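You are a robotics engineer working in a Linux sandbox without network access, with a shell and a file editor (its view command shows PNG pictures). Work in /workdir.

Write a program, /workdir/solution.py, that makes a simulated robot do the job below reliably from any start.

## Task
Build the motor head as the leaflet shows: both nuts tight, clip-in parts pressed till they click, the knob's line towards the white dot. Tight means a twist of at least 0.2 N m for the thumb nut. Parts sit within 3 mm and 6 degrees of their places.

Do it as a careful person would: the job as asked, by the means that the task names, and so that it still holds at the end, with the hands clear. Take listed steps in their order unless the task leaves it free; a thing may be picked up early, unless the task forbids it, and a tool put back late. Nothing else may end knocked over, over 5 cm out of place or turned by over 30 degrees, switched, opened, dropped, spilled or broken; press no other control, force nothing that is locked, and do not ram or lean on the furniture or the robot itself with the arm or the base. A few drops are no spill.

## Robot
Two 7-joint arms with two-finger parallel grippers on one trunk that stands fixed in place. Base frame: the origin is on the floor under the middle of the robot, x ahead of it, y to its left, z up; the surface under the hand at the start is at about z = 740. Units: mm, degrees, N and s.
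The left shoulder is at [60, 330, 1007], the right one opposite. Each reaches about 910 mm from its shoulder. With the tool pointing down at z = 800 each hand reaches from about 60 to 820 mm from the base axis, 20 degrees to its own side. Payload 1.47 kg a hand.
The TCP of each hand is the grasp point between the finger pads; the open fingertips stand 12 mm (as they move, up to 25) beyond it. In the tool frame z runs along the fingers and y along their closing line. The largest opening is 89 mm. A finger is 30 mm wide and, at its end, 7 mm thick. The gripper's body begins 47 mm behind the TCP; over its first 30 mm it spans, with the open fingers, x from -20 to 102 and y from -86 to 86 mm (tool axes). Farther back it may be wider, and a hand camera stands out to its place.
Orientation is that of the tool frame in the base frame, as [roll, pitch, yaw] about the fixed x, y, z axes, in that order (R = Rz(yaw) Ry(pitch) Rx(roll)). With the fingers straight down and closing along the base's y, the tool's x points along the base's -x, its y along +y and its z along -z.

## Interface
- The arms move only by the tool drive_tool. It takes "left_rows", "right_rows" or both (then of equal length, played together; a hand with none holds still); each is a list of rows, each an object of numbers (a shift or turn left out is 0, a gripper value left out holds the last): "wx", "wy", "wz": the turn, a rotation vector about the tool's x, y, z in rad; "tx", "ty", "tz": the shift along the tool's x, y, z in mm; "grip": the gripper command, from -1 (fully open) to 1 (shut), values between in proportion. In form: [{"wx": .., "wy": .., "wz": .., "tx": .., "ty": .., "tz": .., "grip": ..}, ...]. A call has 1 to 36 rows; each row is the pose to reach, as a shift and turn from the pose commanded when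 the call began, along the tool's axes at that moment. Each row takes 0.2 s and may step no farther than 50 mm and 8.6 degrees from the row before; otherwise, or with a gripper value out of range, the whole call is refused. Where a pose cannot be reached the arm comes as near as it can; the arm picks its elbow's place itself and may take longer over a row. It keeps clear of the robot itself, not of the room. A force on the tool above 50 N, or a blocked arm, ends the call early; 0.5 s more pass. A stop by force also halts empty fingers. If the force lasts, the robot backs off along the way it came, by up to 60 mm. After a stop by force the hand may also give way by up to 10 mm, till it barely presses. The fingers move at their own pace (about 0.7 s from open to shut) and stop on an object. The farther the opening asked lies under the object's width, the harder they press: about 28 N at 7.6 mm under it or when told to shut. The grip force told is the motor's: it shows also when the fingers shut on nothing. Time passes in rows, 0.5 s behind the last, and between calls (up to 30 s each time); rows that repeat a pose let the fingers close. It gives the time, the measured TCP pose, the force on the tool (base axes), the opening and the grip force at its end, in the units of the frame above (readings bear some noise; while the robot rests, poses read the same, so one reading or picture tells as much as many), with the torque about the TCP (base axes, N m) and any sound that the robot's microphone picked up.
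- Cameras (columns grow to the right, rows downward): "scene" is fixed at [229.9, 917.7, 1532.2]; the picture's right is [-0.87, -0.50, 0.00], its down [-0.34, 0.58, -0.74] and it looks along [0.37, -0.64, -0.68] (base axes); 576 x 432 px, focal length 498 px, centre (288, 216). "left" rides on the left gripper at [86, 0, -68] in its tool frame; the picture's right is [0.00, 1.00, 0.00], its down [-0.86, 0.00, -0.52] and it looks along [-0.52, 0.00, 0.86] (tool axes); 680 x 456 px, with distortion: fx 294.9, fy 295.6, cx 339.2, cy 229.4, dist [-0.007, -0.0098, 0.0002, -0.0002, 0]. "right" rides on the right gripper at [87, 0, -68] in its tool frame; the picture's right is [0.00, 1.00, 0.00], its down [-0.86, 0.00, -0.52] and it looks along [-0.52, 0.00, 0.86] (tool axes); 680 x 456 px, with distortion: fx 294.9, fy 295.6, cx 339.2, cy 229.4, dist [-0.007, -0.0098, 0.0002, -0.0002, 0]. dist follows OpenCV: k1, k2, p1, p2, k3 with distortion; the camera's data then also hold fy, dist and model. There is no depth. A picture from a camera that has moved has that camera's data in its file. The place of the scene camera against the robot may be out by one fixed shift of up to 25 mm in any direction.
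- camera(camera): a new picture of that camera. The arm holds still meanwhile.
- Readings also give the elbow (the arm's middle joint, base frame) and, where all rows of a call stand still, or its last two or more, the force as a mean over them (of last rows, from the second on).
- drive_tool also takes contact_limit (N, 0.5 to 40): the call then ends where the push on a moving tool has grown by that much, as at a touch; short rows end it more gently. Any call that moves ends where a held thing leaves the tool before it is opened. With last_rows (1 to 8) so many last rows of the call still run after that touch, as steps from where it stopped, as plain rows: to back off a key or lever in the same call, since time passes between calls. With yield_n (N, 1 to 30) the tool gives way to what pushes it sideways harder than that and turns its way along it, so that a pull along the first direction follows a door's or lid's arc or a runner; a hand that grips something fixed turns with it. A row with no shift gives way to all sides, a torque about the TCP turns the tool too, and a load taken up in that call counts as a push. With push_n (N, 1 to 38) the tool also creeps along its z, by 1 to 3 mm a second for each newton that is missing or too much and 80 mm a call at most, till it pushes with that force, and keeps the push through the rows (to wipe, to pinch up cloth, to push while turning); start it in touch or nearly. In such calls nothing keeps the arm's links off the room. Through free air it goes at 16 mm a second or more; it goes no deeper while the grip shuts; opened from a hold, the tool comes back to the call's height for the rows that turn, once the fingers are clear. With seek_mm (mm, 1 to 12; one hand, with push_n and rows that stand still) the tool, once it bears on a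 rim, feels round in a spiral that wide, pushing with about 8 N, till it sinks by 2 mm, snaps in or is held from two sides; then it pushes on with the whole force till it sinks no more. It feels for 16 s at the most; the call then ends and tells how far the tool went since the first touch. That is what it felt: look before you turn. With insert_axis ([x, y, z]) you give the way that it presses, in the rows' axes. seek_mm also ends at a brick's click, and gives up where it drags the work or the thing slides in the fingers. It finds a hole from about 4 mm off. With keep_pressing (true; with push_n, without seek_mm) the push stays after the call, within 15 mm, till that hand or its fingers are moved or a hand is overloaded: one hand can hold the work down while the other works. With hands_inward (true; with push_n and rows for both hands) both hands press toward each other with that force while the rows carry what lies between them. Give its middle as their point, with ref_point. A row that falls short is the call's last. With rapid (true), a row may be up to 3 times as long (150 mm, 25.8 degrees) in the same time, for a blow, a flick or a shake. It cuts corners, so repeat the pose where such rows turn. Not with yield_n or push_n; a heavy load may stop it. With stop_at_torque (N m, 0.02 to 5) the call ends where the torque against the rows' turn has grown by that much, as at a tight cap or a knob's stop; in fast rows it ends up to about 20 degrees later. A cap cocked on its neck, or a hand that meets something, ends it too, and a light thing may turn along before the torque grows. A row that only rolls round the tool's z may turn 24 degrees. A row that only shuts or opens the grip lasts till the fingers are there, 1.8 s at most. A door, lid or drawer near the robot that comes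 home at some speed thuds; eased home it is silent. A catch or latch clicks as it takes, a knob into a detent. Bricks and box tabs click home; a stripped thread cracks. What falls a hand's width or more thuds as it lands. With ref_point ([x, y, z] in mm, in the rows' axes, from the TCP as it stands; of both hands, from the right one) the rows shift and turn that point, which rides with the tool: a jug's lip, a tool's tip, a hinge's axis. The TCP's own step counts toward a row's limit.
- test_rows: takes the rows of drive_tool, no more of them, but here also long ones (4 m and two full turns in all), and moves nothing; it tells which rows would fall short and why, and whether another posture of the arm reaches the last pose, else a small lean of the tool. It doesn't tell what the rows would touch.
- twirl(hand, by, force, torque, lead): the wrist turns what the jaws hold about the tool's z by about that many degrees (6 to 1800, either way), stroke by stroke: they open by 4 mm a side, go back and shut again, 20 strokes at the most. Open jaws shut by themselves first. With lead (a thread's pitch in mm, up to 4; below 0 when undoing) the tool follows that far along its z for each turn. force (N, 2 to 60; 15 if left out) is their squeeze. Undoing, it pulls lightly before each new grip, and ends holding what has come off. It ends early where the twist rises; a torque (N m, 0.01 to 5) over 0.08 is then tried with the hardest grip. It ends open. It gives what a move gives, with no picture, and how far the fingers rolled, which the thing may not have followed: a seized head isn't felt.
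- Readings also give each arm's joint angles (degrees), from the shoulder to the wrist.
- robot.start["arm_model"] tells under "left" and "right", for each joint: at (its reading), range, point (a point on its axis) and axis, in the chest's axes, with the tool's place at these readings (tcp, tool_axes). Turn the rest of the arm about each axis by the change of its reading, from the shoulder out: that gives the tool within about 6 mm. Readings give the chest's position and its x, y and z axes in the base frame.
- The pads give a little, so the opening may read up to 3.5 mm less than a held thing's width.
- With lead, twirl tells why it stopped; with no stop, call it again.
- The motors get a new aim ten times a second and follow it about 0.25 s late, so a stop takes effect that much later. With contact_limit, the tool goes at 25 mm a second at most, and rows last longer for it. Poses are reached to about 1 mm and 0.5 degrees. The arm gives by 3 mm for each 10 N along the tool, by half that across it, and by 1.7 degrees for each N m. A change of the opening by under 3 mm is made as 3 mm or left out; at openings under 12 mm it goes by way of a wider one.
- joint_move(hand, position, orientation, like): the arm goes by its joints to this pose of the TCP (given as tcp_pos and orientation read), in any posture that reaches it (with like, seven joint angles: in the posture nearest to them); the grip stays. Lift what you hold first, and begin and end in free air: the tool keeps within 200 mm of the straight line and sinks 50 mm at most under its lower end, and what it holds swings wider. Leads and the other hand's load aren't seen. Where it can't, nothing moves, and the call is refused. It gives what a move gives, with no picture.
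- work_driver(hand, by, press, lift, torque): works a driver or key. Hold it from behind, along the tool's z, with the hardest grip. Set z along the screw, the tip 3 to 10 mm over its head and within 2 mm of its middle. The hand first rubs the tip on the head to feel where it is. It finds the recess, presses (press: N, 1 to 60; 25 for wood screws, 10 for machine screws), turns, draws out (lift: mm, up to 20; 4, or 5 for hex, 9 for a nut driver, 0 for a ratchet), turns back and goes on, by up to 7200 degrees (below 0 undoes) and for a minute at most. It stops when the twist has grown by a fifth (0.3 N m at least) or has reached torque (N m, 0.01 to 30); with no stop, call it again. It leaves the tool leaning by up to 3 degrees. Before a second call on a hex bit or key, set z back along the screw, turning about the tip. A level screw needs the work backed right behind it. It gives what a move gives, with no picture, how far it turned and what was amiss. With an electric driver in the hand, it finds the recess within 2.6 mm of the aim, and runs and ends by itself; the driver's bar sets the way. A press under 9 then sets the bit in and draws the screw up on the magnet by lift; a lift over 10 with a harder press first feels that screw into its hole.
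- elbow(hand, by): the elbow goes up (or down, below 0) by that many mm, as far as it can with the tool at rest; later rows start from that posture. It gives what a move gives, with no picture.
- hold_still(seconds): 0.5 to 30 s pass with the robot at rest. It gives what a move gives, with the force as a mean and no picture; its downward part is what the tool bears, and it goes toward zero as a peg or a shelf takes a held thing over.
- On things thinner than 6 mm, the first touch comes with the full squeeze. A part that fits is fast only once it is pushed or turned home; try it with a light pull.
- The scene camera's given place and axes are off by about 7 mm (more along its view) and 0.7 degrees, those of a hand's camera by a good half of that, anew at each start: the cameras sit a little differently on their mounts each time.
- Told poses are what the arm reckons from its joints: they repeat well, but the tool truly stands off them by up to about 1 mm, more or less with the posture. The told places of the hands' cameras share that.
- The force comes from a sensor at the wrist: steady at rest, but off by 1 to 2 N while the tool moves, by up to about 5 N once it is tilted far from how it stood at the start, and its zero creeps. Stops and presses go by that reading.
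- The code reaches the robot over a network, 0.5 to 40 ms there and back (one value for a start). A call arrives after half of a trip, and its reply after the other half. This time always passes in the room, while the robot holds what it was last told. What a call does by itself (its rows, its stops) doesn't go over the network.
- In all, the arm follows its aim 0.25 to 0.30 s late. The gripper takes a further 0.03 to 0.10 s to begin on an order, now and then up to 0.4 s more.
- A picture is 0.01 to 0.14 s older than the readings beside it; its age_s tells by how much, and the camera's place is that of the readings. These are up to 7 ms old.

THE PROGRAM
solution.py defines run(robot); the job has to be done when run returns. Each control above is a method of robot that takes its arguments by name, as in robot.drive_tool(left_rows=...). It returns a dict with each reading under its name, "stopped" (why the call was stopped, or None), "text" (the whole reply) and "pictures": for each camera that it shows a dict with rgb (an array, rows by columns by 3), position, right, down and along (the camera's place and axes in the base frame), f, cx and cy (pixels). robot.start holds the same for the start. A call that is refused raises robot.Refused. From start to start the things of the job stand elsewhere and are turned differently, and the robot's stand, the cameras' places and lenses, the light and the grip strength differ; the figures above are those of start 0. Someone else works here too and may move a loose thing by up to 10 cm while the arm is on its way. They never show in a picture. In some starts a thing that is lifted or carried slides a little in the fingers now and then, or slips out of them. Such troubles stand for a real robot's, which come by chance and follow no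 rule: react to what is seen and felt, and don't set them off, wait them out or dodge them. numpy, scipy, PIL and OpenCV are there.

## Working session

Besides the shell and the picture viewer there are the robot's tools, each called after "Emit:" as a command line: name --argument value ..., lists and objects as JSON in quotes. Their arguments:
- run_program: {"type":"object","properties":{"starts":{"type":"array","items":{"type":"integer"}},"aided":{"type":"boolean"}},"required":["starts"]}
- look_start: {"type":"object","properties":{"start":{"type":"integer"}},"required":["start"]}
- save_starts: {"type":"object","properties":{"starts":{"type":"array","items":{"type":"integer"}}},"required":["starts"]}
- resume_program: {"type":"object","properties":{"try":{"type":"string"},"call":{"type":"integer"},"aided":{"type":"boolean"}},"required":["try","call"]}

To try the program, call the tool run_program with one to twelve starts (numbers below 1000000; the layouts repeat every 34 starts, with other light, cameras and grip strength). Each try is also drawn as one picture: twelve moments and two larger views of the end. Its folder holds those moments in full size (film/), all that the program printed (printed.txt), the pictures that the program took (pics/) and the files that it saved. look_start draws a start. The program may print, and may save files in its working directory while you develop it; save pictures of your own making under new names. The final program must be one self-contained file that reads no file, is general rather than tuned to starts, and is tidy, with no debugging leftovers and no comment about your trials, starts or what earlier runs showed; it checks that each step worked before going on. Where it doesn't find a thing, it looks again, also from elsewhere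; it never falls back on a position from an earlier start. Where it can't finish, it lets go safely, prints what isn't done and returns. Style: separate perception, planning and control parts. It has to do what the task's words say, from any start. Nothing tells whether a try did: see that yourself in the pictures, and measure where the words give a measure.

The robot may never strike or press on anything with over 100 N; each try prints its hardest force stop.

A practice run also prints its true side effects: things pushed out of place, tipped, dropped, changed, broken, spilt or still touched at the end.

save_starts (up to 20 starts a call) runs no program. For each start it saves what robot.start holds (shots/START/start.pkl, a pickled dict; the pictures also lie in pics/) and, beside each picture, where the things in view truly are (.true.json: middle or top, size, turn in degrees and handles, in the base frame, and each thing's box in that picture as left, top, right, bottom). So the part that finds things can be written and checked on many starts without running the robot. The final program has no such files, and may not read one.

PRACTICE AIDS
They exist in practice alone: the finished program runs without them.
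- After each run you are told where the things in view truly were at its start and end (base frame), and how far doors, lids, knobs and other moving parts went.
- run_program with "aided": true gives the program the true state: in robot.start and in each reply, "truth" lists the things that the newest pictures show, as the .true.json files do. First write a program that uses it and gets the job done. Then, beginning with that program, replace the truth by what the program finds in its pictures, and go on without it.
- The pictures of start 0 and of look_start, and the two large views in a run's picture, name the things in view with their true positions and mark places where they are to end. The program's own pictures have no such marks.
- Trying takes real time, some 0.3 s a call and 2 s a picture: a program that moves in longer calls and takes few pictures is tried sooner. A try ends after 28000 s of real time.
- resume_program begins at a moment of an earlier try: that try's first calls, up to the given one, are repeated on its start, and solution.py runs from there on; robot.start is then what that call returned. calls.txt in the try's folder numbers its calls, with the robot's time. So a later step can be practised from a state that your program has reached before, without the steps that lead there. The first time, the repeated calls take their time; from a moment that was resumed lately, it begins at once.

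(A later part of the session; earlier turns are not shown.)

```bash
cd /workdir && cat src/30_perception.py | tail -n +331
```

```text
    for view in views:
        pixels, seen = view.project(grid)
        seen &= ~view.hidden(pixels, np.linalg.norm(grid - view.eye, axis=2))
        votes += seen * np.maximum(view.gain(kind.colour, pixels), -1.5)
        weights += seen
    mass = np.maximum(votes / weights, 0) ** 2
    score, spots, reach = ndimage.gaussian_filter(mass, 0.3 * size / spacing), [], kind.shape.radius + 4
    least = max(0.03, 0.04 * score.max())
    while len(spots) < count and score.max() > least:
        peak = spot = grid[np.unravel_index(score.argmax(), score.shape)]
        for _ in range(3):
            near = np.linalg.norm(grid - spot, axis=2) < reach
            spot = np.average(grid[near], 0, mass[near] + 1e-9)
        score *= np.interp(np.linalg.norm(grid - peak, axis=2) / reach, (0.6, 0.7, 1.5, 2), (0, 0.3, 0.6, 1))
        if all(np.linalg.norm(spot - other) > 0.4 * reach for other in spots):
            spots.append(spot)
    return spots


def planar_poses(states):
    """Poses from rows of (x, y, heading)."""
    poses = np.tile(np.eye(4), (len(states), 1, 1))
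    cosine, sine = np.cos(np.radians(states[:, 2])), np.sin(np.radians(states[:, 2]))
    poses[:, 0, 0], poses[:, 0, 1], poses[:, 1, 0], poses[:, 1, 1] = cosine, -sine, sine, cosine
    poses[:, :2, 3] = states[:, :2]
    return poses


def climb(kind, views, plane, rest, headings, stride):
    """The pose that best explains the colours, sliding and turning a kind in a plane from each of some headings."""
    states = np.array([(0, 0, angle) for angle in headings], float)
    steps, moves = np.tile([stride, stride, 12.0], (len(states), 1)), np.vstack([np.zeros(3), np.eye(3), -np.eye(3)])
    for kept, samples in [(24, 120)] * 4 + [(10, 250)] * 3 + [(4, 600)] * 4 + [(1, 1500)] * 4:
        states, steps = states[:kept], steps[:kept]
        trials = planar_poses((states[:, None] + moves * steps[:, None]).reshape(-1, 3))
        gains = colour_gain(kind, plane @ trials @ rest, views, samples)[0].reshape(-1, len(moves))
        rise = np.maximum(gains[:, 1:] - gains[:, :1], 0)
        move = (rise * (rise > 0.3 * rise.max(1, keepdims=True)) > 0) @ moves[1:]
        order = np.argsort(-gains.max(1))
        states, steps = (states + move * steps)[order], (steps * np.where(move != 0, 0.9, 0.65))[order]
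    return plane @ planar_poses(states[:1])[0] @ rest


def face_pointer(thing, views):
    """Turns an upright thing about its axis till its y axis lies under the bright line on its top."""
    angles = np.arange(0, 360, 2.0)
    spokes = np.stack([-np.sin(np.radians(angles)), np.cos(np.radians(angles)), 0 * angles], 1)
    points = moved(thing.pose, np.arange(4, 12.1, 2)[:, None, None] * spokes + thing.kind.shape.high[2] * Z)
    profile = np.zeros(len(angles))
    for view in views:
        pixels, seen = view.project(points)
        ranges = np.linalg.norm(points - view.eye, axis=2)
        if (seen & ~view.hidden(pixels, ranges, thing)).all():
            brightness = view.sample(pixels).mean((0, 2))
            profile += (brightness / np.median(brightness) - 1) * (200 / ranges.mean()) ** 2
    if profile.max() > 0:
        bright = np.maximum(profile - 0.5 * profile.max(), 0) * (spokes @ spokes[profile.argmax()] > 0.85)
        thing.pose = thing.pose @ turn(Z, heading(bright @ spokes) - 90)


@dataclass(eq=False)
class Finding:
    """A thing as the pictures suggest it, with the gain over the backdrop and the share of its edges seen."""
    thing: Thing
    gain: float
    pixels: float
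    support: float

    @property
    def quality(self):
        unseen = self.thing.kind.shape.radius ** 2
        return (self.gain + 3 * self.support * self.pixels) / (self.pixels + 0.5 * unseen)

    @property
    def weight(self):
        return self.gain * (1 + self.support)

    @property
    def credible(self):
        return self.quality > 2.5 and self.support > 0.35


def judge(thing, views, rare=False, freedom=PLANAR, reaches=(4, 3, 2, 1.5, 1)):
    """Fits a supposed thing to the pictures' edges and tells how well it explains them."""
    support = fit_edges([thing], views, freedom, reaches)[0]
    if thing.kind is KNOB and lean(thing.pose) < 30:
        face_pointer(thing, views)
    gain, pixels = (value[0] for value in colour_gain(thing.kind, thing.pose[None], views, 1500))
    return Finding(thing, gain - (0.15 * abs(gain) if rare else 0), pixels, support)


def best_turned(thing, views):
    """The thing turned where it is to the other heading that best explains the colours."""
    angles = np.arange(4, 357, 2) if lean(thing.pose) < 45 and thing.kind.shape.radius > 120 else [180]
    poses = np.array([twisted(thing.pose, np.r_[np.zeros(5), np.radians(a)], thing.centre) for a in angles])
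    return Thing(thing.kind, poses[colour_gain(thing.kind, poses, views, 1500)[0].argmax()])


def loosened(finding, views):
    """The finding, or a tilted one if that fits better: a part may lean on another, or over the table's edge."""
    thing = Thing(finding.thing.kind, finding.thing.pose)
    if finding.support > 0.72 or thing.kind.shape.radius > 100 or len(views) < 2:
        return finding
    along = thing.pose[:3, 2 if lean(thing.pose) > 45 else 0]
    for quarter in (0, 90):
        plane = shift(*thing.centre) @ turn(Z, heading(along) + quarter) @ turn(X, 90)
        thing.pose = climb(thing.kind, views, plane, inverse(plane) @ thing.pose, (0, -15, 15), 3)
    tilted = judge(thing, views, freedom=FREE)
    on_top = moved(thing.pose, thing.kind.shape.hull)[:, 2].min() < TABLE_TOP + 4
    return tilted if on_top and tilted.support > finding.support + 0.12 and tilted.gain > finding.gain else finding


def overlap(thing, others):
    """The share of a thing's surface that lies inside other things."""
    points = moved(thing.pose, colour_samples(thing.kind)[0])
    return float(np.mean(clearance(points, others) < -2))


def examine(kind, views, spot, rare):
    """The likeliest of the usual or the rare ways in which a kind may lie near a spot."""
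    poses = []
    for rest in kind.rare_rests if rare else kind.rests:
        span = 360 if abs(rest[2, 2]) < 0.99 else 360 / (kind.order or 360)
        headings = np.arange(0, span, 15 if kind.shape.radius > 100 else 30)
        poses.append(climb(kind, views, shift(*spot[:2]), kind.resting(rest), headings, 0.22 * kind.shape.radius))
    gains, findings = colour_gain(kind, np.array(poses).reshape(-1, 4, 4), views, 600)[0], []
    for way in np.flatnonzero(gains >= 0.6 * gains.max(initial=1)):
        findings.append(judge(Thing(kind, poses[way]), views, rare))
        if kind.order == 1 or lean(poses[way]) > 45 and not kind.reversible:
            findings.append(judge(best_turned(findings[-1].thing, views), views, rare))
    return findings


def search(kind, views, others, low, high, places=(), count=5):
    """Looks for a kind within a rectangle of the table and at given places; gives the best finding, if any."""
    findings = [judge(Thing(kind, place), views, freedom=0.01 * PLANAR, reaches=(1.5, 1)) for place in places]
    for rare, spot in itertools.product((False, True), likely_spots(kind, views, low, high, count)):
        if not any(f.support > (0.65 if rare else 0.8) and f.quality > 4 for f in findings):
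            findings += [f for f in examine(kind, views, spot, rare) if overlap(f.thing, others) < 0.2]
    if not findings:
        return None
    best = max(findings, key=lambda f: f.quality)
    rivals = [f for f in findings if np.linalg.norm(f.thing.centre - best.thing.centre) < kind.shape.radius]
    return loosened(max(rivals, key=lambda f: f.weight), views)


def apparent_area(thing, view):
    """About how many cells of a picture's backdrop a thing would fill if nothing hid it."""
    shape = thing.kind.shape
    area = np.prod(np.sort(shape.high - shape.low)[:2])
    return area * (view.focal[0] / COARSE / np.linalg.norm(thing.centre - view.eye)) ** 2


class World:
    """What is known of the table and the things on it."""

    def __init__(self):
        self.cameras = {"left": Camera(), "right": Camera()}
        self.table, self.things, self.seats = None, [], {}

    def of(self, kind):
        return [thing for thing in self.things if thing.kind is kind]

    def others(self, *left_out):
        return [thing for thing in self.things if thing not in left_out]

    def stage(self, views, *left_out):
        for view in views:
            view.stage(self.others(*left_out), self.table)

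    def nests(self, kind):
        return [rack.pose @ place for rack in self.of(RACK) for held, place in NESTS if held is kind]

    def missing(self):
        wanted = LANDMARKS + SMALL_PARTS
        return [kind for k, kind in enumerate(wanted) if wanted[:k + 1].count(kind) > len(self.of(kind))]

    def add(self, thing, views):
        found = [thing] + ([Thing(LEAFLET_FOOT, thing.pose @ FOOT_UNDER_LEAFLET)] if thing.kind is LEAFLET else [])
        self.things += found
        for view, new in itertools.product(views, found):
            view.paint(new)

    def find(self, kinds, views, strict=True):
        """Looks for kinds all over the table and adds those that it finds."""
        self.stage(views)
        for kind in kinds:
            finding = search(kind, views, self.things, self.table.low, np.minimum(self.table.high, (FARTHEST, np.inf)),
                             self.nests(kind), 2 if kind.shape.radius > 100 else 5)
            trace("find", kind.name, finding)
            if finding and (finding.credible or not strict):
                self.add(finding.thing, views)

    def calibrate(self, views, reaches):
        self.stage(views)
        sharp = [thing for thing in self.things if thing.kind not in (LEAFLET, LEAFLET_FOOT, MOTOR)]
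        fit_edges(sharp, views, PLANAR, reaches, np.diag([0.15, 0.15, 0.15, 0.008, 0.008, 0.008]))

    def survey(self, views):
        """Finds the table and all things, and how the cameras sit, from pictures of the whole table."""
        for camera in self.cameras.values():
            calibrate_by_fingers([view for view in views if view.camera is camera])
        self.stage(views)
        self.table = find_table(views)
        self.find(LANDMARKS, views, strict=False)
        self.calibrate(views, (4, 3, 2, 1.5, 1))
        self.things = self.of(LEAFLET) + self.of(LEAFLET_FOOT)
        self.find(self.missing(), views)
        self.calibrate(views, (1.5, 1))
        self.find(self.missing(), views)

    def loose(self):
        """The parts that are yet to be fitted."""
        return [thing for thing in self.things if thing.kind.grips and thing not in self.seats]

    def place(self, thing, new_pose):
        """Notes a thing's pose. The deck, and the cover on it, take along all that has been built."""
        built = [*self.seats, *self.of(DECK)]
        change = new_pose @ inverse(thing.pose)
        for other in built if thing in built and thing.kind in (DECK, COVER) else [thing]:
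            other.pose = change @ other.pose

    def track(self, thing, views):
        """Fits a thing to fresh pictures near its known place; False if they don't show it there."""
        self.stage(views, thing)
        plane = shift(*thing.centre)
        findings = [judge(Thing(thing.kind, thing.pose), views, reaches=(5, 3, 2, 1.5, 1, 1))]
        if findings[0].support < 0.7:
            for start in (thing.pose, climb(thing.kind, views, plane, inverse(plane) @ thing.pose, (0,), 5)):
                findings.append(judge(Thing(thing.kind, start), views, reaches=WIDE))
        best = max(findings, key=lambda f: f.support + 0.1 * f.quality)
        trace("track", thing, best, views)
        if not (best.credible or best.support > 0.55 and best.quality > 1.5):
            return False
        self.place(thing, best.thing.pose)
        return True

    def gone(self, view):
        """The loose things in whose places a picture shows the bare table."""
        self.stage([view])
        places = ((thing, view.colours[view.owner == id(thing)]) for thing in self.loose())
        return [thing for thing, colours in places if len(colours) > 30 and np.mean(colours == TABLE) > 0.75]

    def review(self, views):
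        """Checks all things against fresh pictures, and looks in them for those that have gone."""
        self.stage(views)
        for thing in self.loose():
            seen = [view for view in views if (view.owner == id(thing)).sum() > 0.3 * apparent_area(thing, view)]
            if len(seen) > 1 and not self.track(thing, seen):
                self.things.remove(thing)
        self.find(self.missing(), views)

    def seen_in_hand(self, part, view):
        """The part as a picture shows it between the fingers, where it can only slide and turn in the pads' plane."""
        self.stage([view], part)
        axes = view.hand.pose[:3, :3]
        freedom = np.kron(np.eye(2), axes) @ np.diag([2, 0.4, 2, 0.004, 0.05, 0.004])
        if part.kind.order == 1 and part.kind.grips[0].headings > 1:
            freedom[3:, 5] = 0.05 * part.pose[:3, 2]
        plane = pose(axes, part.centre) @ turn(X, 90)
        slid = climb(part.kind, [view], plane, inverse(plane) @ part.pose, (0, -15, 15), 2)
        kept = judge(Thing(part.kind, part.pose), [view], freedom=freedom)
        other = max((judge(Thing(part.kind, start), [view], freedom=1.5 * freedom, reaches=WIDE)
                     for start in (part.pose, slid)), key=lambda f: f.support)
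        trace("hand", part, kept, other, view)
        return other if other.support > kept.support + 0.15 and other.gain > kept.gain else kept
```

```bash
cd /workdir && cat src/40_planning.py
```

```text
# ======================================================================================
# Planning
# ======================================================================================

# ---- The arms ----

HANDS = ("left", "right")
SIDE = {"left": -1, "right": 1}
SHOULDER = {hand: np.array([60.0, -330.0 * SIDE[hand], 1007.0]) for hand in HANDS}
UPPER_ARM, FOREARM, WRIST_TO_TCP = np.array([52.5, 0, 293]), np.array([-77.5, 0, 342.5]), np.array([-76, 0, 246.8])
JOINT_RANGE = np.array([(-175, 175), (-116, 118), (-175, 175), (23, 181), (-175, 175), (-95, 178), (-175, 175)], float)
HALF_TURN = np.diag([-1.0, -1.0, 1.0])
ARM_RADIUS = 58


def spins(axis, radians):
    """Rotation matrices about the y or the z axis."""
    i, j, k = {"y": (2, 0, 1), "z": (0, 1, 2)}[axis]
    matrices = np.zeros(np.shape(radians) + (3, 3))
    matrices[..., i, i] = matrices[..., j, j] = np.cos(radians)
    matrices[..., j, i], matrices[..., i, j], matrices[..., k, k] = np.sin(radians), -np.sin(radians), 1
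    return matrices


def joint_signs(hand):
    return np.where(np.arange(7) % 2, 1, SIDE[hand])


def forward(hand, joints):
    """The tool's poses, the elbows and the wrists for rows of joint angles."""
    q = np.moveaxis(np.radians(joints * joint_signs(hand)), -1, 0)
    axes = spins("z", q[0]) @ spins("y", q[1]) @ spins("z", q[2])
    elbows, axes = SHOULDER[hand] + axes @ UPPER_ARM, axes @ spins("y", q[3])
    wrists, axes = elbows + axes @ FOREARM, axes @ spins("z", q[4]) @ spins("y", q[5])
    tools = np.tile(np.eye(4), axes.shape[:-2] + (1, 1))
    tools[..., :3, :3], tools[..., :3, 3] = axes @ spins("z", q[6]) @ HALF_TURN, wrists + axes @ WRIST_TO_TCP
    return tools, elbows, wrists


def postures(hand, tools, step):
    """The ways to reach each pose, for steps of the last joint: whose pose it is, joint angles, elbow and wrist."""
    rolls = np.radians(np.arange(-162, 163, step))
    owner, q7 = (a.ravel() for a in np.meshgrid(np.arange(len(tools)), rolls, indexing="ij"))
    last = tools[owner, :3, :3] @ HALF_TURN @ spins("z", -q7)
    reach = tools[owner, :3, 3] - SHOULDER[hand] - last @ WRIST_TO_TCP
    upper, fore = np.linalg.norm(UPPER_ARM), np.linalg.norm(FOREARM)
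    bend = (dot(reach, reach) - upper ** 2 - fore ** 2) / (2 * upper * fore)
    q4 = np.arccos(np.clip(bend, -1, 1)) + np.arctan2(*UPPER_ARM[::2]) - np.arctan2(*FOREARM[::2])
    span, seen = spins("y", -q4) @ UPPER_ARM + FOREARM, np.einsum("nji,nj->ni", last, reach)
    flex = span[:, 2] / np.hypot(seen[:, 0], seen[:, 2])
    possible = (np.abs(bend) < 1) & (np.abs(flex) < 1)
    owner, q7, last, reach, q4, span, seen, flex = (a[possible] for a in (owner, q7, last, reach, q4, span, seen, flex))
    ways = []
    for wrist_way in (1, -1):
        q6 = np.arctan2(-seen[:, 0], seen[:, 2]) + wrist_way * np.arccos(flex)
        axes = last @ spins("y", -q6)
        local = np.einsum("nji,nj->ni", axes, reach)
        q5 = np.arctan2(span[:, 1], span[:, 0]) - np.arctan2(local[:, 1], local[:, 0])
        axes = axes @ spins("z", -q5) @ spins("y", -q4)
        for s in (1, -1):
            q = np.stack([np.arctan2(s * axes[:, 1, 2], s * axes[:, 0, 2]), s * np.arccos(np.clip(axes[:, 2, 2], -1, 1)),
                          np.arctan2(s * axes[:, 2, 1], -s * axes[:, 2, 0]), q4, q5, q6, q7], 1)
            joints = (np.degrees(q) * joint_signs(hand) + 180) % 360 - 180
            ways.append((owner, joints, SHOULDER[hand] + axes @ UPPER_ARM, SHOULDER[hand] + reach))
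    return [np.concatenate(column) for column in zip(*ways)]


def forearm_lift(relief, elbows, wrists):
    """How much higher forearms would have to be to clear what is on the table."""
    points = wrists[..., None, :] + np.linspace(0, 1, 7)[:, None] * (elbows - wrists)[..., None, :]
    return relief.lift(points - ARM_RADIUS * Z, ARM_RADIUS)


def best_postures(hand, tools, relief, step=3, like=None):
    """For each pose the easiest posture, or one like a given one, and its strain (inf if there is none)."""
    owner, joints, elbows, wrists = postures(hand, tools, step)
    room = np.minimum(joints - JOINT_RANGE[:, 0], JOINT_RANGE[:, 1] - joints)
    arm = unit(wrists - SHOULDER[hand])
    elbow_side = elbows - SHOULDER[hand] - dot(elbows - SHOULDER[hand], arm)[:, None] * arm
    swivel = np.degrees(np.arccos(np.clip(dot(unit(elbow_side), unit(Z - arm[:, 2:] * arm)), -1, 1)))
    outside = np.linalg.norm((wrists - SHOULDER[hand])[:, :2], axis=1)
    strain = ((np.maximum(40 - room, 0) ** 2).sum(1) / 100 + (swivel / 25) ** 2 + np.abs(joints[:, 2:5:2]).sum(1) / 60
              + np.maximum(260 - outside, 0) / 20 + np.clip(15 - joints[:, 5], 0, 20) / 8)
    fit = (room.min(1) > 12) & (swivel < 70) & (outside > 150) & (np.abs(joints[:, 2:5:2]).max(1) < 125)
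    fit[fit] = forearm_lift(relief, elbows[fit], wrists[fit]) < -5
    rank = strain if like is None else strain + np.abs(joints - like).sum(1) / 8
    order = np.flatnonzero(fit)[np.argsort(-rank[fit])]
    chosen, strains = np.zeros((len(tools), 7)), np.full(len(tools), np.inf)
    chosen[owner[order]], strains[owner[order]] = joints[order], strain[order]
    return chosen, strains


def posture_for(hand, tool, relief, like=None):
    joints, strains = best_postures(hand, tool[None], relief, 1, like)
    return joints[0] if np.isfinite(strains[0]) else None


# ---- Room for the hand ----

class Relief:
    """The height of the table and of some things on it, for each square mm."""

    CORNER, SIZE, COARSE = np.array([100, -750]), (1100, 1800), 4

    def __init__(self, things):
        self.heights, self.widened = np.full(self.SIZE, TABLE_TOP, np.float32), {}
        for thing in things:
            back = inverse(thing.pose)
            ray = np.where(np.abs(back[:3, 2]) < 1e-9, 1e-9, -back[:3, 2])
            for solid in thing.kind.shape.bulk:
                hull = moved(thing.pose, solid.hull_points())[:, :2] - self.CORNER
                low, high = (np.clip(p, 0, self.SIZE).astype(int) for p in (hull.min(0) - 1, hull.max(0) + 2))
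                if (high > low).all():
                    starts = ground_grid(low + self.CORNER, high + self.CORNER - 1, 1, 1500.0)
                    flat = moved(back, starts.reshape(-1, 3))
                    tops = 1500 - solid.hit(flat, np.broadcast_to(ray, flat.shape)).reshape(starts.shape[:2])
                    window = self.heights[low[0]:high[0], low[1]:high[1]]
                    np.maximum(window, tops, out=window)
        self.level = 25 + max([TABLE_TOP + DECK.shape.high[2]] + [
            moved(t.pose, t.kind.shape.hull)[:, 2].max() for t in things if t.kind is not LEAFLET])

    def lift(self, points, margin):
        """How much higher sets of points would have to be to clear all that lies within a margin around them."""
        cell = 1 if margin < 8 else self.COARSE
        if margin not in self.widened:
            steps = np.arange(-(margin // cell), margin // cell + 1)
            disc = (np.hypot(*np.meshgrid(steps, steps)) <= margin / cell + 0.3).astype(np.uint8)
            blocks = cv2.dilate(self.heights, np.ones((cell, cell), np.uint8))[::cell, ::cell]
            self.widened[margin] = cv2.dilate(blocks, disc)
        heights = self.widened[margin]
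        i, j = (np.clip((points[..., k] - self.CORNER[k]) / cell + 0.5, 0, heights.shape[k] - 1).astype(np.int32)
                for k in (0, 1))
        return (heights[i, j] - points[..., 2]).max(-1)


@functools.lru_cache(maxsize=None)
def hand_points(opening):
    """Points on the fingers' edges, and more sparsely on the rest of the hand, in the tool frame."""
    solids = hand_kind(round(opening)).shape.solids
    fingers = [s for s in solids if s.half[1] < 6.5]
    rest = [s for s in solids if s not in fingers]
    tips = np.vstack([np.r_[s.hull_points(), s.edge_samples(4)[:, :3]] for s in fingers])
    body = np.vstack([np.r_[s.edge_samples(16)[:, :3], s.surface_samples(18)[0], s.hull_points()[::3 if s.round else 1]]
                      for s in rest])
    return tips.astype(np.float32), body.astype(np.float32)


def underside(points, cell):
    """The lowest of the points over each square of a grid."""
    points = points[np.argsort(points[:, 2])]
    return points[np.unique(np.floor(points[:, :2] / cell) @ (1, 4096), return_index=True)[1]]


def hand_lift(relief, rotation, positions, openings, margin):
    """How much higher a hand at each of some positions would have to be, to keep a margin from what is around."""
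    tips, body = (np.vstack(sets) @ rotation.T.astype(np.float32) for sets in zip(*map(hand_points, openings)))
    positions = np.asarray(positions, np.float32)[..., None, :]
    return np.maximum(relief.lift(positions + underside(tips, 1.5), margin),
                      relief.lift(positions + underside(body, 7), 4 + 2 * margin) + 2 * margin)


def lowest_point(tool, opening, load):
    """The height of the lowest point of a hand and of its load (points in the tool frame)."""
    return moved(tool, np.vstack([*hand_points(opening), load]))[:, 2].min()


# ---- Grasps ----

PAD_HALF_WIDTH, PAD_LENGTH = 15.0, 36.0
TIGHT, ROOMY = 2, 5       # margins about the fingers
FINGER_GAP = 5.0          # between an open finger and the part


@dataclass(eq=False)
class Grasps:
    """Grasps of one kind with the same turn of the tool against the part: the tool's positions, and their costs."""
    grip: Grip
    rotation: np.ndarray
    positions: np.ndarray
    costs: np.ndarray

    @property
    def openings(self):
        return self.grip.width, min(self.grip.width + 2 * FINGER_GAP, OPEN)


def pad_places(grip, pitch):
    """Where the patch's middle may lie in the tool's x and z so that the pads hold well, and at what cost."""
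    step = np.clip(np.hypot(*grip.patch) / 10, 1.5, 4)
    patch = np.array([(a, b) for a in spread(grip.patch[0] / 2, step) for b in spread(grip.patch[1] / 2, step / 2)])
    cosine, sine = np.cos(np.radians(pitch)), np.sin(np.radians(pitch))
    on_pad = patch @ np.array([[cosine, sine], [sine, -cosine]])
    tip, span = fingertip(grip.width), np.abs(on_pad).max(0)
    across = np.arange(0, PAD_HALF_WIDTH + span[0], 2 * step) if pitch % 180 else np.array([0.0, 8.0])
    depths = np.arange(tip - 22, tip + span[1], step / (1 if pitch % 180 else 2))
    places = np.array([(x, z) for x in np.r_[across, -across[1:]] for z in depths])
    spots = places[:, None] + on_pad
    inset = np.minimum(np.minimum(PAD_HALF_WIDTH - np.abs(spots[..., 0]), tip - spots[..., 1]),
                       spots[..., 1] - tip + PAD_LENGTH)
    held = np.clip(inset, 0, 1)
    weights = held / np.maximum(held.sum(1, keepdims=True), 1e-9)
    middle = weights @ patch
    extent = np.sqrt(12 * np.maximum(weights @ dot(patch, patch) - dot(middle, middle), 0))
    wanted, deepest = min(np.sqrt(12 * patch.var(0).sum()), 22), inset.max(1)
    costs = (12 * np.maximum(1 - extent / wanted, 0) + np.maximum(7 - deepest, 0) + 0.25 * np.abs(middle[:, 0])
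             + 0.05 * np.abs(weights[:, None] @ spots)[:, 0, 0] + grip.penalty)
    good = (extent > min(4, 0.8 * wanted)) & (deepest > 3.4)
    return places[good], costs[good]


@functools.lru_cache(maxsize=None)
def grasps_of(kind):
    """All ways to hold a kind, in its own frame, leaving out those that its symmetries give."""
    found = []
    for grip, pitch in itertools.product(kind.grips, range(-165, 181, 15)):
        up = X if grip.axis is Z else Z
        centred = grip.axis is not Z and not np.any(grip.centre[:2])
        for side in (1,) if centred and (kind.order != 1 or grip.headings > 1) else (1, -1):
            if abs(pitch) > grip.steepest or grip.axis is Z and not 0 <= pitch < 360 / (kind.order or 360):
                continue
            y = side * grip.axis
            rotation = np.stack([np.cross(y, -up), y, -up], 1) @ turn(Y, pitch)[:3, :3]
            places, costs = pad_places(grip, pitch)
            positions = grip.centre - places @ rotation.T[::2]
            grasps = Grasps(grip, rotation, positions, costs)
            tips, body = (np.vstack(sets) @ rotation.T for sets in zip(*map(hand_points, grasps.openings)))
            body = body[np.linalg.norm(body + positions.mean(0) - kind.shape.centre, axis=1) < kind.shape.radius + 40]
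            free = kind.shape.clearance(positions[:, None] + tips).min(1) > -1
            free &= kind.shape.clearance(positions[:, None] + body).min(1, initial=9) > 2.5
            for spin in spins("z", 2 * np.pi * np.arange(grip.headings) / grip.headings) if free.any() else ():
                found.append(Grasps(grip, spin @ rotation, positions[free] @ spin.T, costs[free]))
    return found


class Site:
    """A pose of a part, on the table or in its seat, with what it costs each hand to hold it there in each way."""

    def __init__(self, kind, place, relief, entry=0.0, penalty=0.0):
        self.kind, self.pose, self.entry = kind, place, entry
        families = grasps_of(kind)
        ends = np.cumsum([0] + [len(family.costs) for family in families])
        self.costs = np.full((len(HANDS), ends[-1]), np.inf)
        self.tools, self.gaps = np.zeros(self.costs.shape + (4, 4)), np.zeros(self.costs.shape)
        stances = []
        for index, frame in itertools.product(range(len(families)), place @ np.array(kind.symmetries(24))):
            stance = self._stance(families[index], frame, relief)
            if stance is not None:
                stances.append((np.arange(ends[index], ends[index + 1]), *stance))
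        if not stances:
            return
        typical = np.array([tools[costs.argmin()] for _, tools, costs, _ in stances])
        for h, hand in enumerate(HANDS):
            strains = np.maximum(*(best_postures(hand, shift(z=up) @ typical, relief)[1] for up in (0, entry + 70)))
            for (rows, tools, costs, gaps), strain in zip(stances, strains):
                better = costs + strain + penalty < self.costs[h, rows]
                self.costs[h, rows[better]] = (costs + strain + penalty)[better]
                self.tools[h, rows[better]], self.gaps[h, rows[better]] = tools[better], gaps[better]

    def _stance(self, family, frame, relief):
        """The tool's poses for some grasps, what it costs to be there, and how far above its place the part is let go."""
        rotation = frame[:3, :3] @ family.rotation
        tilt = 180 - lean(rotation)
        if tilt > 91 or abs(rotation[2, 1]) > 0.3 or rotation[2, 0] < -0.6:
            return None
        positions = moved(frame, family.positions)
        screwed = self.kind is NUT and self.entry > 0
        allowed = 0.0 if screwed else max(self.entry - 4, 0)
        lift = hand_lift(relief, rotation, positions, family.openings, TIGHT) + 1.2
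        free = lift <= allowed
        if screwed:
            free &= (tilt < 1) & (np.linalg.norm(family.positions[:, :2], axis=1) < 0.1)
        if not free.any():
            return None
        gaps, cramped = np.maximum(lift, 0), np.zeros(len(lift))
        cramped[free] = hand_lift(relief, rotation, positions[free], family.openings, ROOMY) + 2.5 - gaps[free]
        shallow = np.maximum(min(self.entry, 9) - self.entry + gaps, 0)
        costs = ((tilt / 30) ** 2 + 15 * abs(rotation[2, 1]) + np.clip(cramped, 0, 4) + 2 * shallow
                 + np.minimum(gaps, 1) + 0.1 * gaps)
        tools = np.tile(pose(rotation), (len(positions), 1, 1))
        tools[:, :3, 3] = positions
        return tools, np.where(free, costs, np.inf), gaps


@dataclass(eq=False)
class Transfer:
    """One move of a part by one hand."""
    hand: str
    grasps: Grasps
    take: np.ndarray      # the tool's pose at the part
    put: np.ndarray       # the tool's pose with the part at its goal
    gap: float            # how far above that the fingers have to let go
    goal: Site
    cost: float


def best_transfer(start, goal):
    families = grasps_of(start.kind)
    costs = start.costs + goal.costs + np.concatenate([family.costs for family in families])
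    best = np.unravel_index(costs.argmin(), costs.shape)
    family = families[np.searchsorted(np.cumsum([len(f.costs) for f in families]), best[1], "right")]
    return Transfer(HANDS[best[0]], family, start.tools[best], goal.tools[best], goal.gaps[best], goal, costs[best])


# ---- Moving a part to its seat, with stops on the table where one grasp won't do ----

STOP_COST = 9.0


def free_spots(kind, relief, table, near, count):
    """Roomy places on the table, well within reach, and each some way from the others."""
    bare = (relief.heights[::5, ::5] <= TABLE_TOP).astype(np.uint8)
    grid = ground_grid(Relief.CORNER, Relief.CORNER + Relief.SIZE - 5, 5, TABLE_TOP)
    size = np.linalg.norm(kind.shape.hull[:, :2] - kind.shape.centre[:2], axis=1).max()
    size = kind.shape.radius if kind.rare_rests or len(kind.rests) > 1 else size
    room = np.minimum(5 * cv2.distanceTransform(bare, cv2.DIST_L2, 5), table.inset(grid) - 20) - size
    ranges = np.array([np.linalg.norm((grid - SHOULDER[hand])[..., :2], axis=2) for hand in HANDS])
    merit = (np.minimum(room, 60) - 0.3 * np.maximum(ranges[0] - 560, 0) - 0.3 * np.maximum(380 - ranges.min(0), 0)
             - 0.03 * np.linalg.norm(grid - near, axis=2))
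    merit[room < 12], spots = -np.inf, []
    for k in range(count):
        shared = merit - 0.3 * np.maximum(ranges[1] - 600, 0) * (k % 2)
        if np.isfinite(shared.max()):
            spots.append(grid[np.unravel_index(shared.argmax(), merit.shape)])
            merit[np.linalg.norm(grid - spots[-1], axis=2) < 70] = -np.inf
    return spots


def stops(kind, spots, relief):
    """Sites on the table at which a part can be put down to be taken anew."""
    for spot, rest in itertools.product(spots, kind.rests + tuple(r for r in kind.rare_rests if abs(r[2, 2]) < 0.5)):
        standing = rest is UPRIGHT
        span = 360 / (kind.order or 360) if standing else 180 if kind.reversible else 360
        for angle in np.arange(0, span, 30):
            place = shift(*spot[:2]) @ turn(Z, angle) @ kind.resting(rest)
            yield Site(kind, place, relief, penalty=0 if standing else 2)


def plan_transfer(world, part, seat):
    """The first move of the cheapest chain of moves that brings a part to its seat; None if there is none."""
    kind, relief = part.kind, Relief(world.others(part))
    start, goal = Site(kind, part.pose, relief), Site(kind, seat, relief, kind.entry)
    best = best_transfer(start, goal)
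    if best.cost < 2.2 * STOP_COST or not np.isfinite(start.costs).any():
        return best if np.isfinite(best.cost) else None
    total, sites = best.cost, []
    for spot in free_spots(kind, relief, world.table, part.centre, 6):
        sites += stops(kind, [spot], relief)
        onward = [best_transfer(site, goal).cost for site in sites]
        hopeful = [(sites[k], onward[k]) for k in np.argsort(onward)[:8]]
        for site, direct in zip(sites, onward):
            first = best_transfer(start, site)
            if first.cost + STOP_COST < total:
                rest = min([direct] + [best_transfer(site, other).cost + STOP_COST + last for other, last in hopeful])
                if first.cost + STOP_COST + rest < total:
                    best, total = first, first.cost + STOP_COST + rest
        if total < 4 * STOP_COST:
            break
    trace("plan", kind.name, total)
    return best if np.isfinite(total) else None


def choose_transfer(world, parts, seat):
    """Of parts of one kind, the nearest that can be brought to a seat, and its first move."""
    for part in sorted(parts, key=lambda part: distance(part.pose, seat)):
        transfer = plan_transfer(world, part, seat)
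        if transfer is not None:
            break
    return part, transfer


# ---- Pressing, looking and getting there ----

def pressing_pose(hand, point, opening, relief, like):
    """The pose in which the fingertips bear on a point from above; None if there is none."""
    tools = []
    for tilt, angle in itertools.product((0, 15, -15, 30), range(0, 360, 15)):
        edge = shift(15.5 * np.sign(tilt), 0, -fingertip(opening))
        tools.append(shift(*point) @ turn(Z, angle) @ turn(X, 180) @ turn(Y, tilt) @ edge)
    joints, strains = best_postures(hand, np.array(tools), relief, like=like)
    costs = strains + np.abs(joints - like).sum(1) / 60
    for k in np.flatnonzero(np.isfinite(costs)):
        tight, roomy = (hand_lift(relief, tools[k][:3, :3], tools[k][:3, 3], (opening,), m) for m in (TIGHT, ROOMY))
        costs[k] += np.inf if tight > 0.5 else 3 * (roomy > 0) + (180 - lean(tools[k])) / 2
    return tools[costs.argmin()] if np.isfinite(costs.min()) else None


def next_offset(misses):
    """Where to feel next for a part's place: near where it was seen, off earlier misses, and towards the deeper ones."""
    spots = ground_grid((-5, -5), (5, 5), 0.25, 0).reshape(-1, 3)
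    merit = -dot(spots, spots) / (2 * 1.6 ** 2)
    for offset, height in misses:
        square = dot(spots - offset, spots - offset)
        depth = np.clip(np.median([h for _, h in misses]) - height, -1, 2)
        merit += np.log(1 - 0.97 * np.exp(-square / (2 * 0.75 ** 2))) + 0.7 * depth * np.exp(-square / (2 * 1.5 ** 2))
    return spots[merit.argmax()]


CAMERA_IN_TOOL = pose(Rotation.from_matrix([[0, -0.857, -0.516], [1, 0, 0], [0, -0.516, 0.857]]).as_matrix(), (86.5, 0, -68))


def looking_pose(eye, target, bearing):
    """The tool's pose in which its camera looks at a target, with the picture's top towards a bearing."""
    along, top = unit(np.subtract(target, eye, dtype=float)), turn(Z, bearing)[:3, 0]
    down = unit(dot(top, along) * along - top)
    return pose(np.stack([np.cross(down, along), down, along], 1), eye) @ inverse(CAMERA_IN_TOOL)


def viewpoint(hand, point, side, relief, like):
    """A pose at the height of travel whose camera sees a place from about one side; None if there is none."""
    inward, height = unit((SHOULDER[hand] - point) * (1, 1, 0)), relief.level + 125 - point[2]
    pulls, bearings = np.array(list(itertools.product((0, 60, 130, 220, -80), range(0, 360, 30)))).T
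    tools = np.array([looking_pose(point + 110 * turn(Z, side)[:3, 0] + pull * inward + height * Z, point, bearing)
                      for pull, bearing in zip(pulls, bearings)])
    joints, strains = best_postures(hand, tools, relief, like=like)
    costs = strains + np.abs(joints - like).sum(1) / 60 + np.abs(pulls) / 12
    for k in np.argsort(costs)[:np.isfinite(costs).sum()]:
        if hand_lift(relief, tools[k][:3, :3], tools[k][:3, 3], (OPEN,), 12) < -10:
            return tools[k]
    return None


def parking_pose(hand):
    return shift(270, -620 * SIDE[hand], 1080) @ turn(Z, -55 * SIDE[hand]) @ turn(X, 180)


def ladder(hand, tool, opening, load, relief, like=None):
    """Poses from a tool's pose up to the height of travel, as straight up as the arm can go, and the top's posture."""
    rise = max(relief.level - lowest_point(tool, opening, load), 0)
    inward, rungs = unit((SHOULDER[hand] - tool[:3, 3]) * (1, 1, 0)), []
    for height in np.linspace(0, rise, 2 + int(rise / 45)):
        for pull in (0, 8, 16, 30, 50, 80, -20, -50) if height else (0,):
            rung = shift(*(height * Z + pull * inward)) @ tool
            joints = posture_for(hand, rung, relief, like)
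            if joints is not None:
                rungs.append(rung)
                like = joints
                break
        else:
            rungs.append(shift(z=height) @ tool)
    return rungs, like


def route(hand, start, goal, opening, load, relief, splits=3):
    """Postures that lead to a goal posture such that the moves by the joints between them stay high and straight."""
    shares = np.linspace(0, 1, 21)[:, None]
    tools, elbows, wrists = forward(hand, start + shares * (goal - start))
    points = np.vstack([hand_points(opening)[0][::8], hand_points(opening)[1][::4], load])
    swept, places = points @ tools[:, :3, :3].transpose(0, 2, 1) + tools[:, None, :3, 3], tools[:, :3, 3]
    chord = places[0] + shares * (places[-1] - places[0])
    lifts = np.maximum(relief.lift(swept, 20) + 12, forearm_lift(relief, elbows, wrists) + 10)
    lifts = np.maximum(lifts, relief.level - 15 - swept[..., 2].min(1))
    tilts = np.array([180 - lean(tool) for tool in tools])
    good = (lifts.max() <= max(lifts[0], lifts[-1], 0) + 2 and np.linalg.norm(places - chord, axis=1).max() < 130
            and places[:, 2].min() > places[[0, -1], 2].min() - 30 and tilts.max() < tilts[[0, -1]].max() + 12)
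    if good or not splits:
        return [goal]
    middle = tools[10].copy()
    if tilts[10] > tilts[[0, -1]].max():
        middle = turn(unit(np.cross(middle[:3, 2], -Z)), tilts[10] - tilts[[0, -1]].mean()) @ middle
    for outward, extra in itertools.product((0.5, 1, 0, -0.5), (8, 40, 80)):
        middle[:3, 3] = chord[10] + outward * (places[10] - chord[10]) * (1, 1, 0)
        middle[2, 3] += extra + max(relief.level - lowest_point(middle, opening, load), 0)
        via = posture_for(hand, middle, relief, (start + goal) / 2) if relief.lift(moved(middle, points), 20) < -20 else None
        if via is not None and np.abs(via - (start + goal) / 2).max() < 60:
            return [*route(hand, start, via, opening, load, relief, splits - 1),
                    *route(hand, via, goal, opening, load, relief, splits - 1)]
    return [goal]
```

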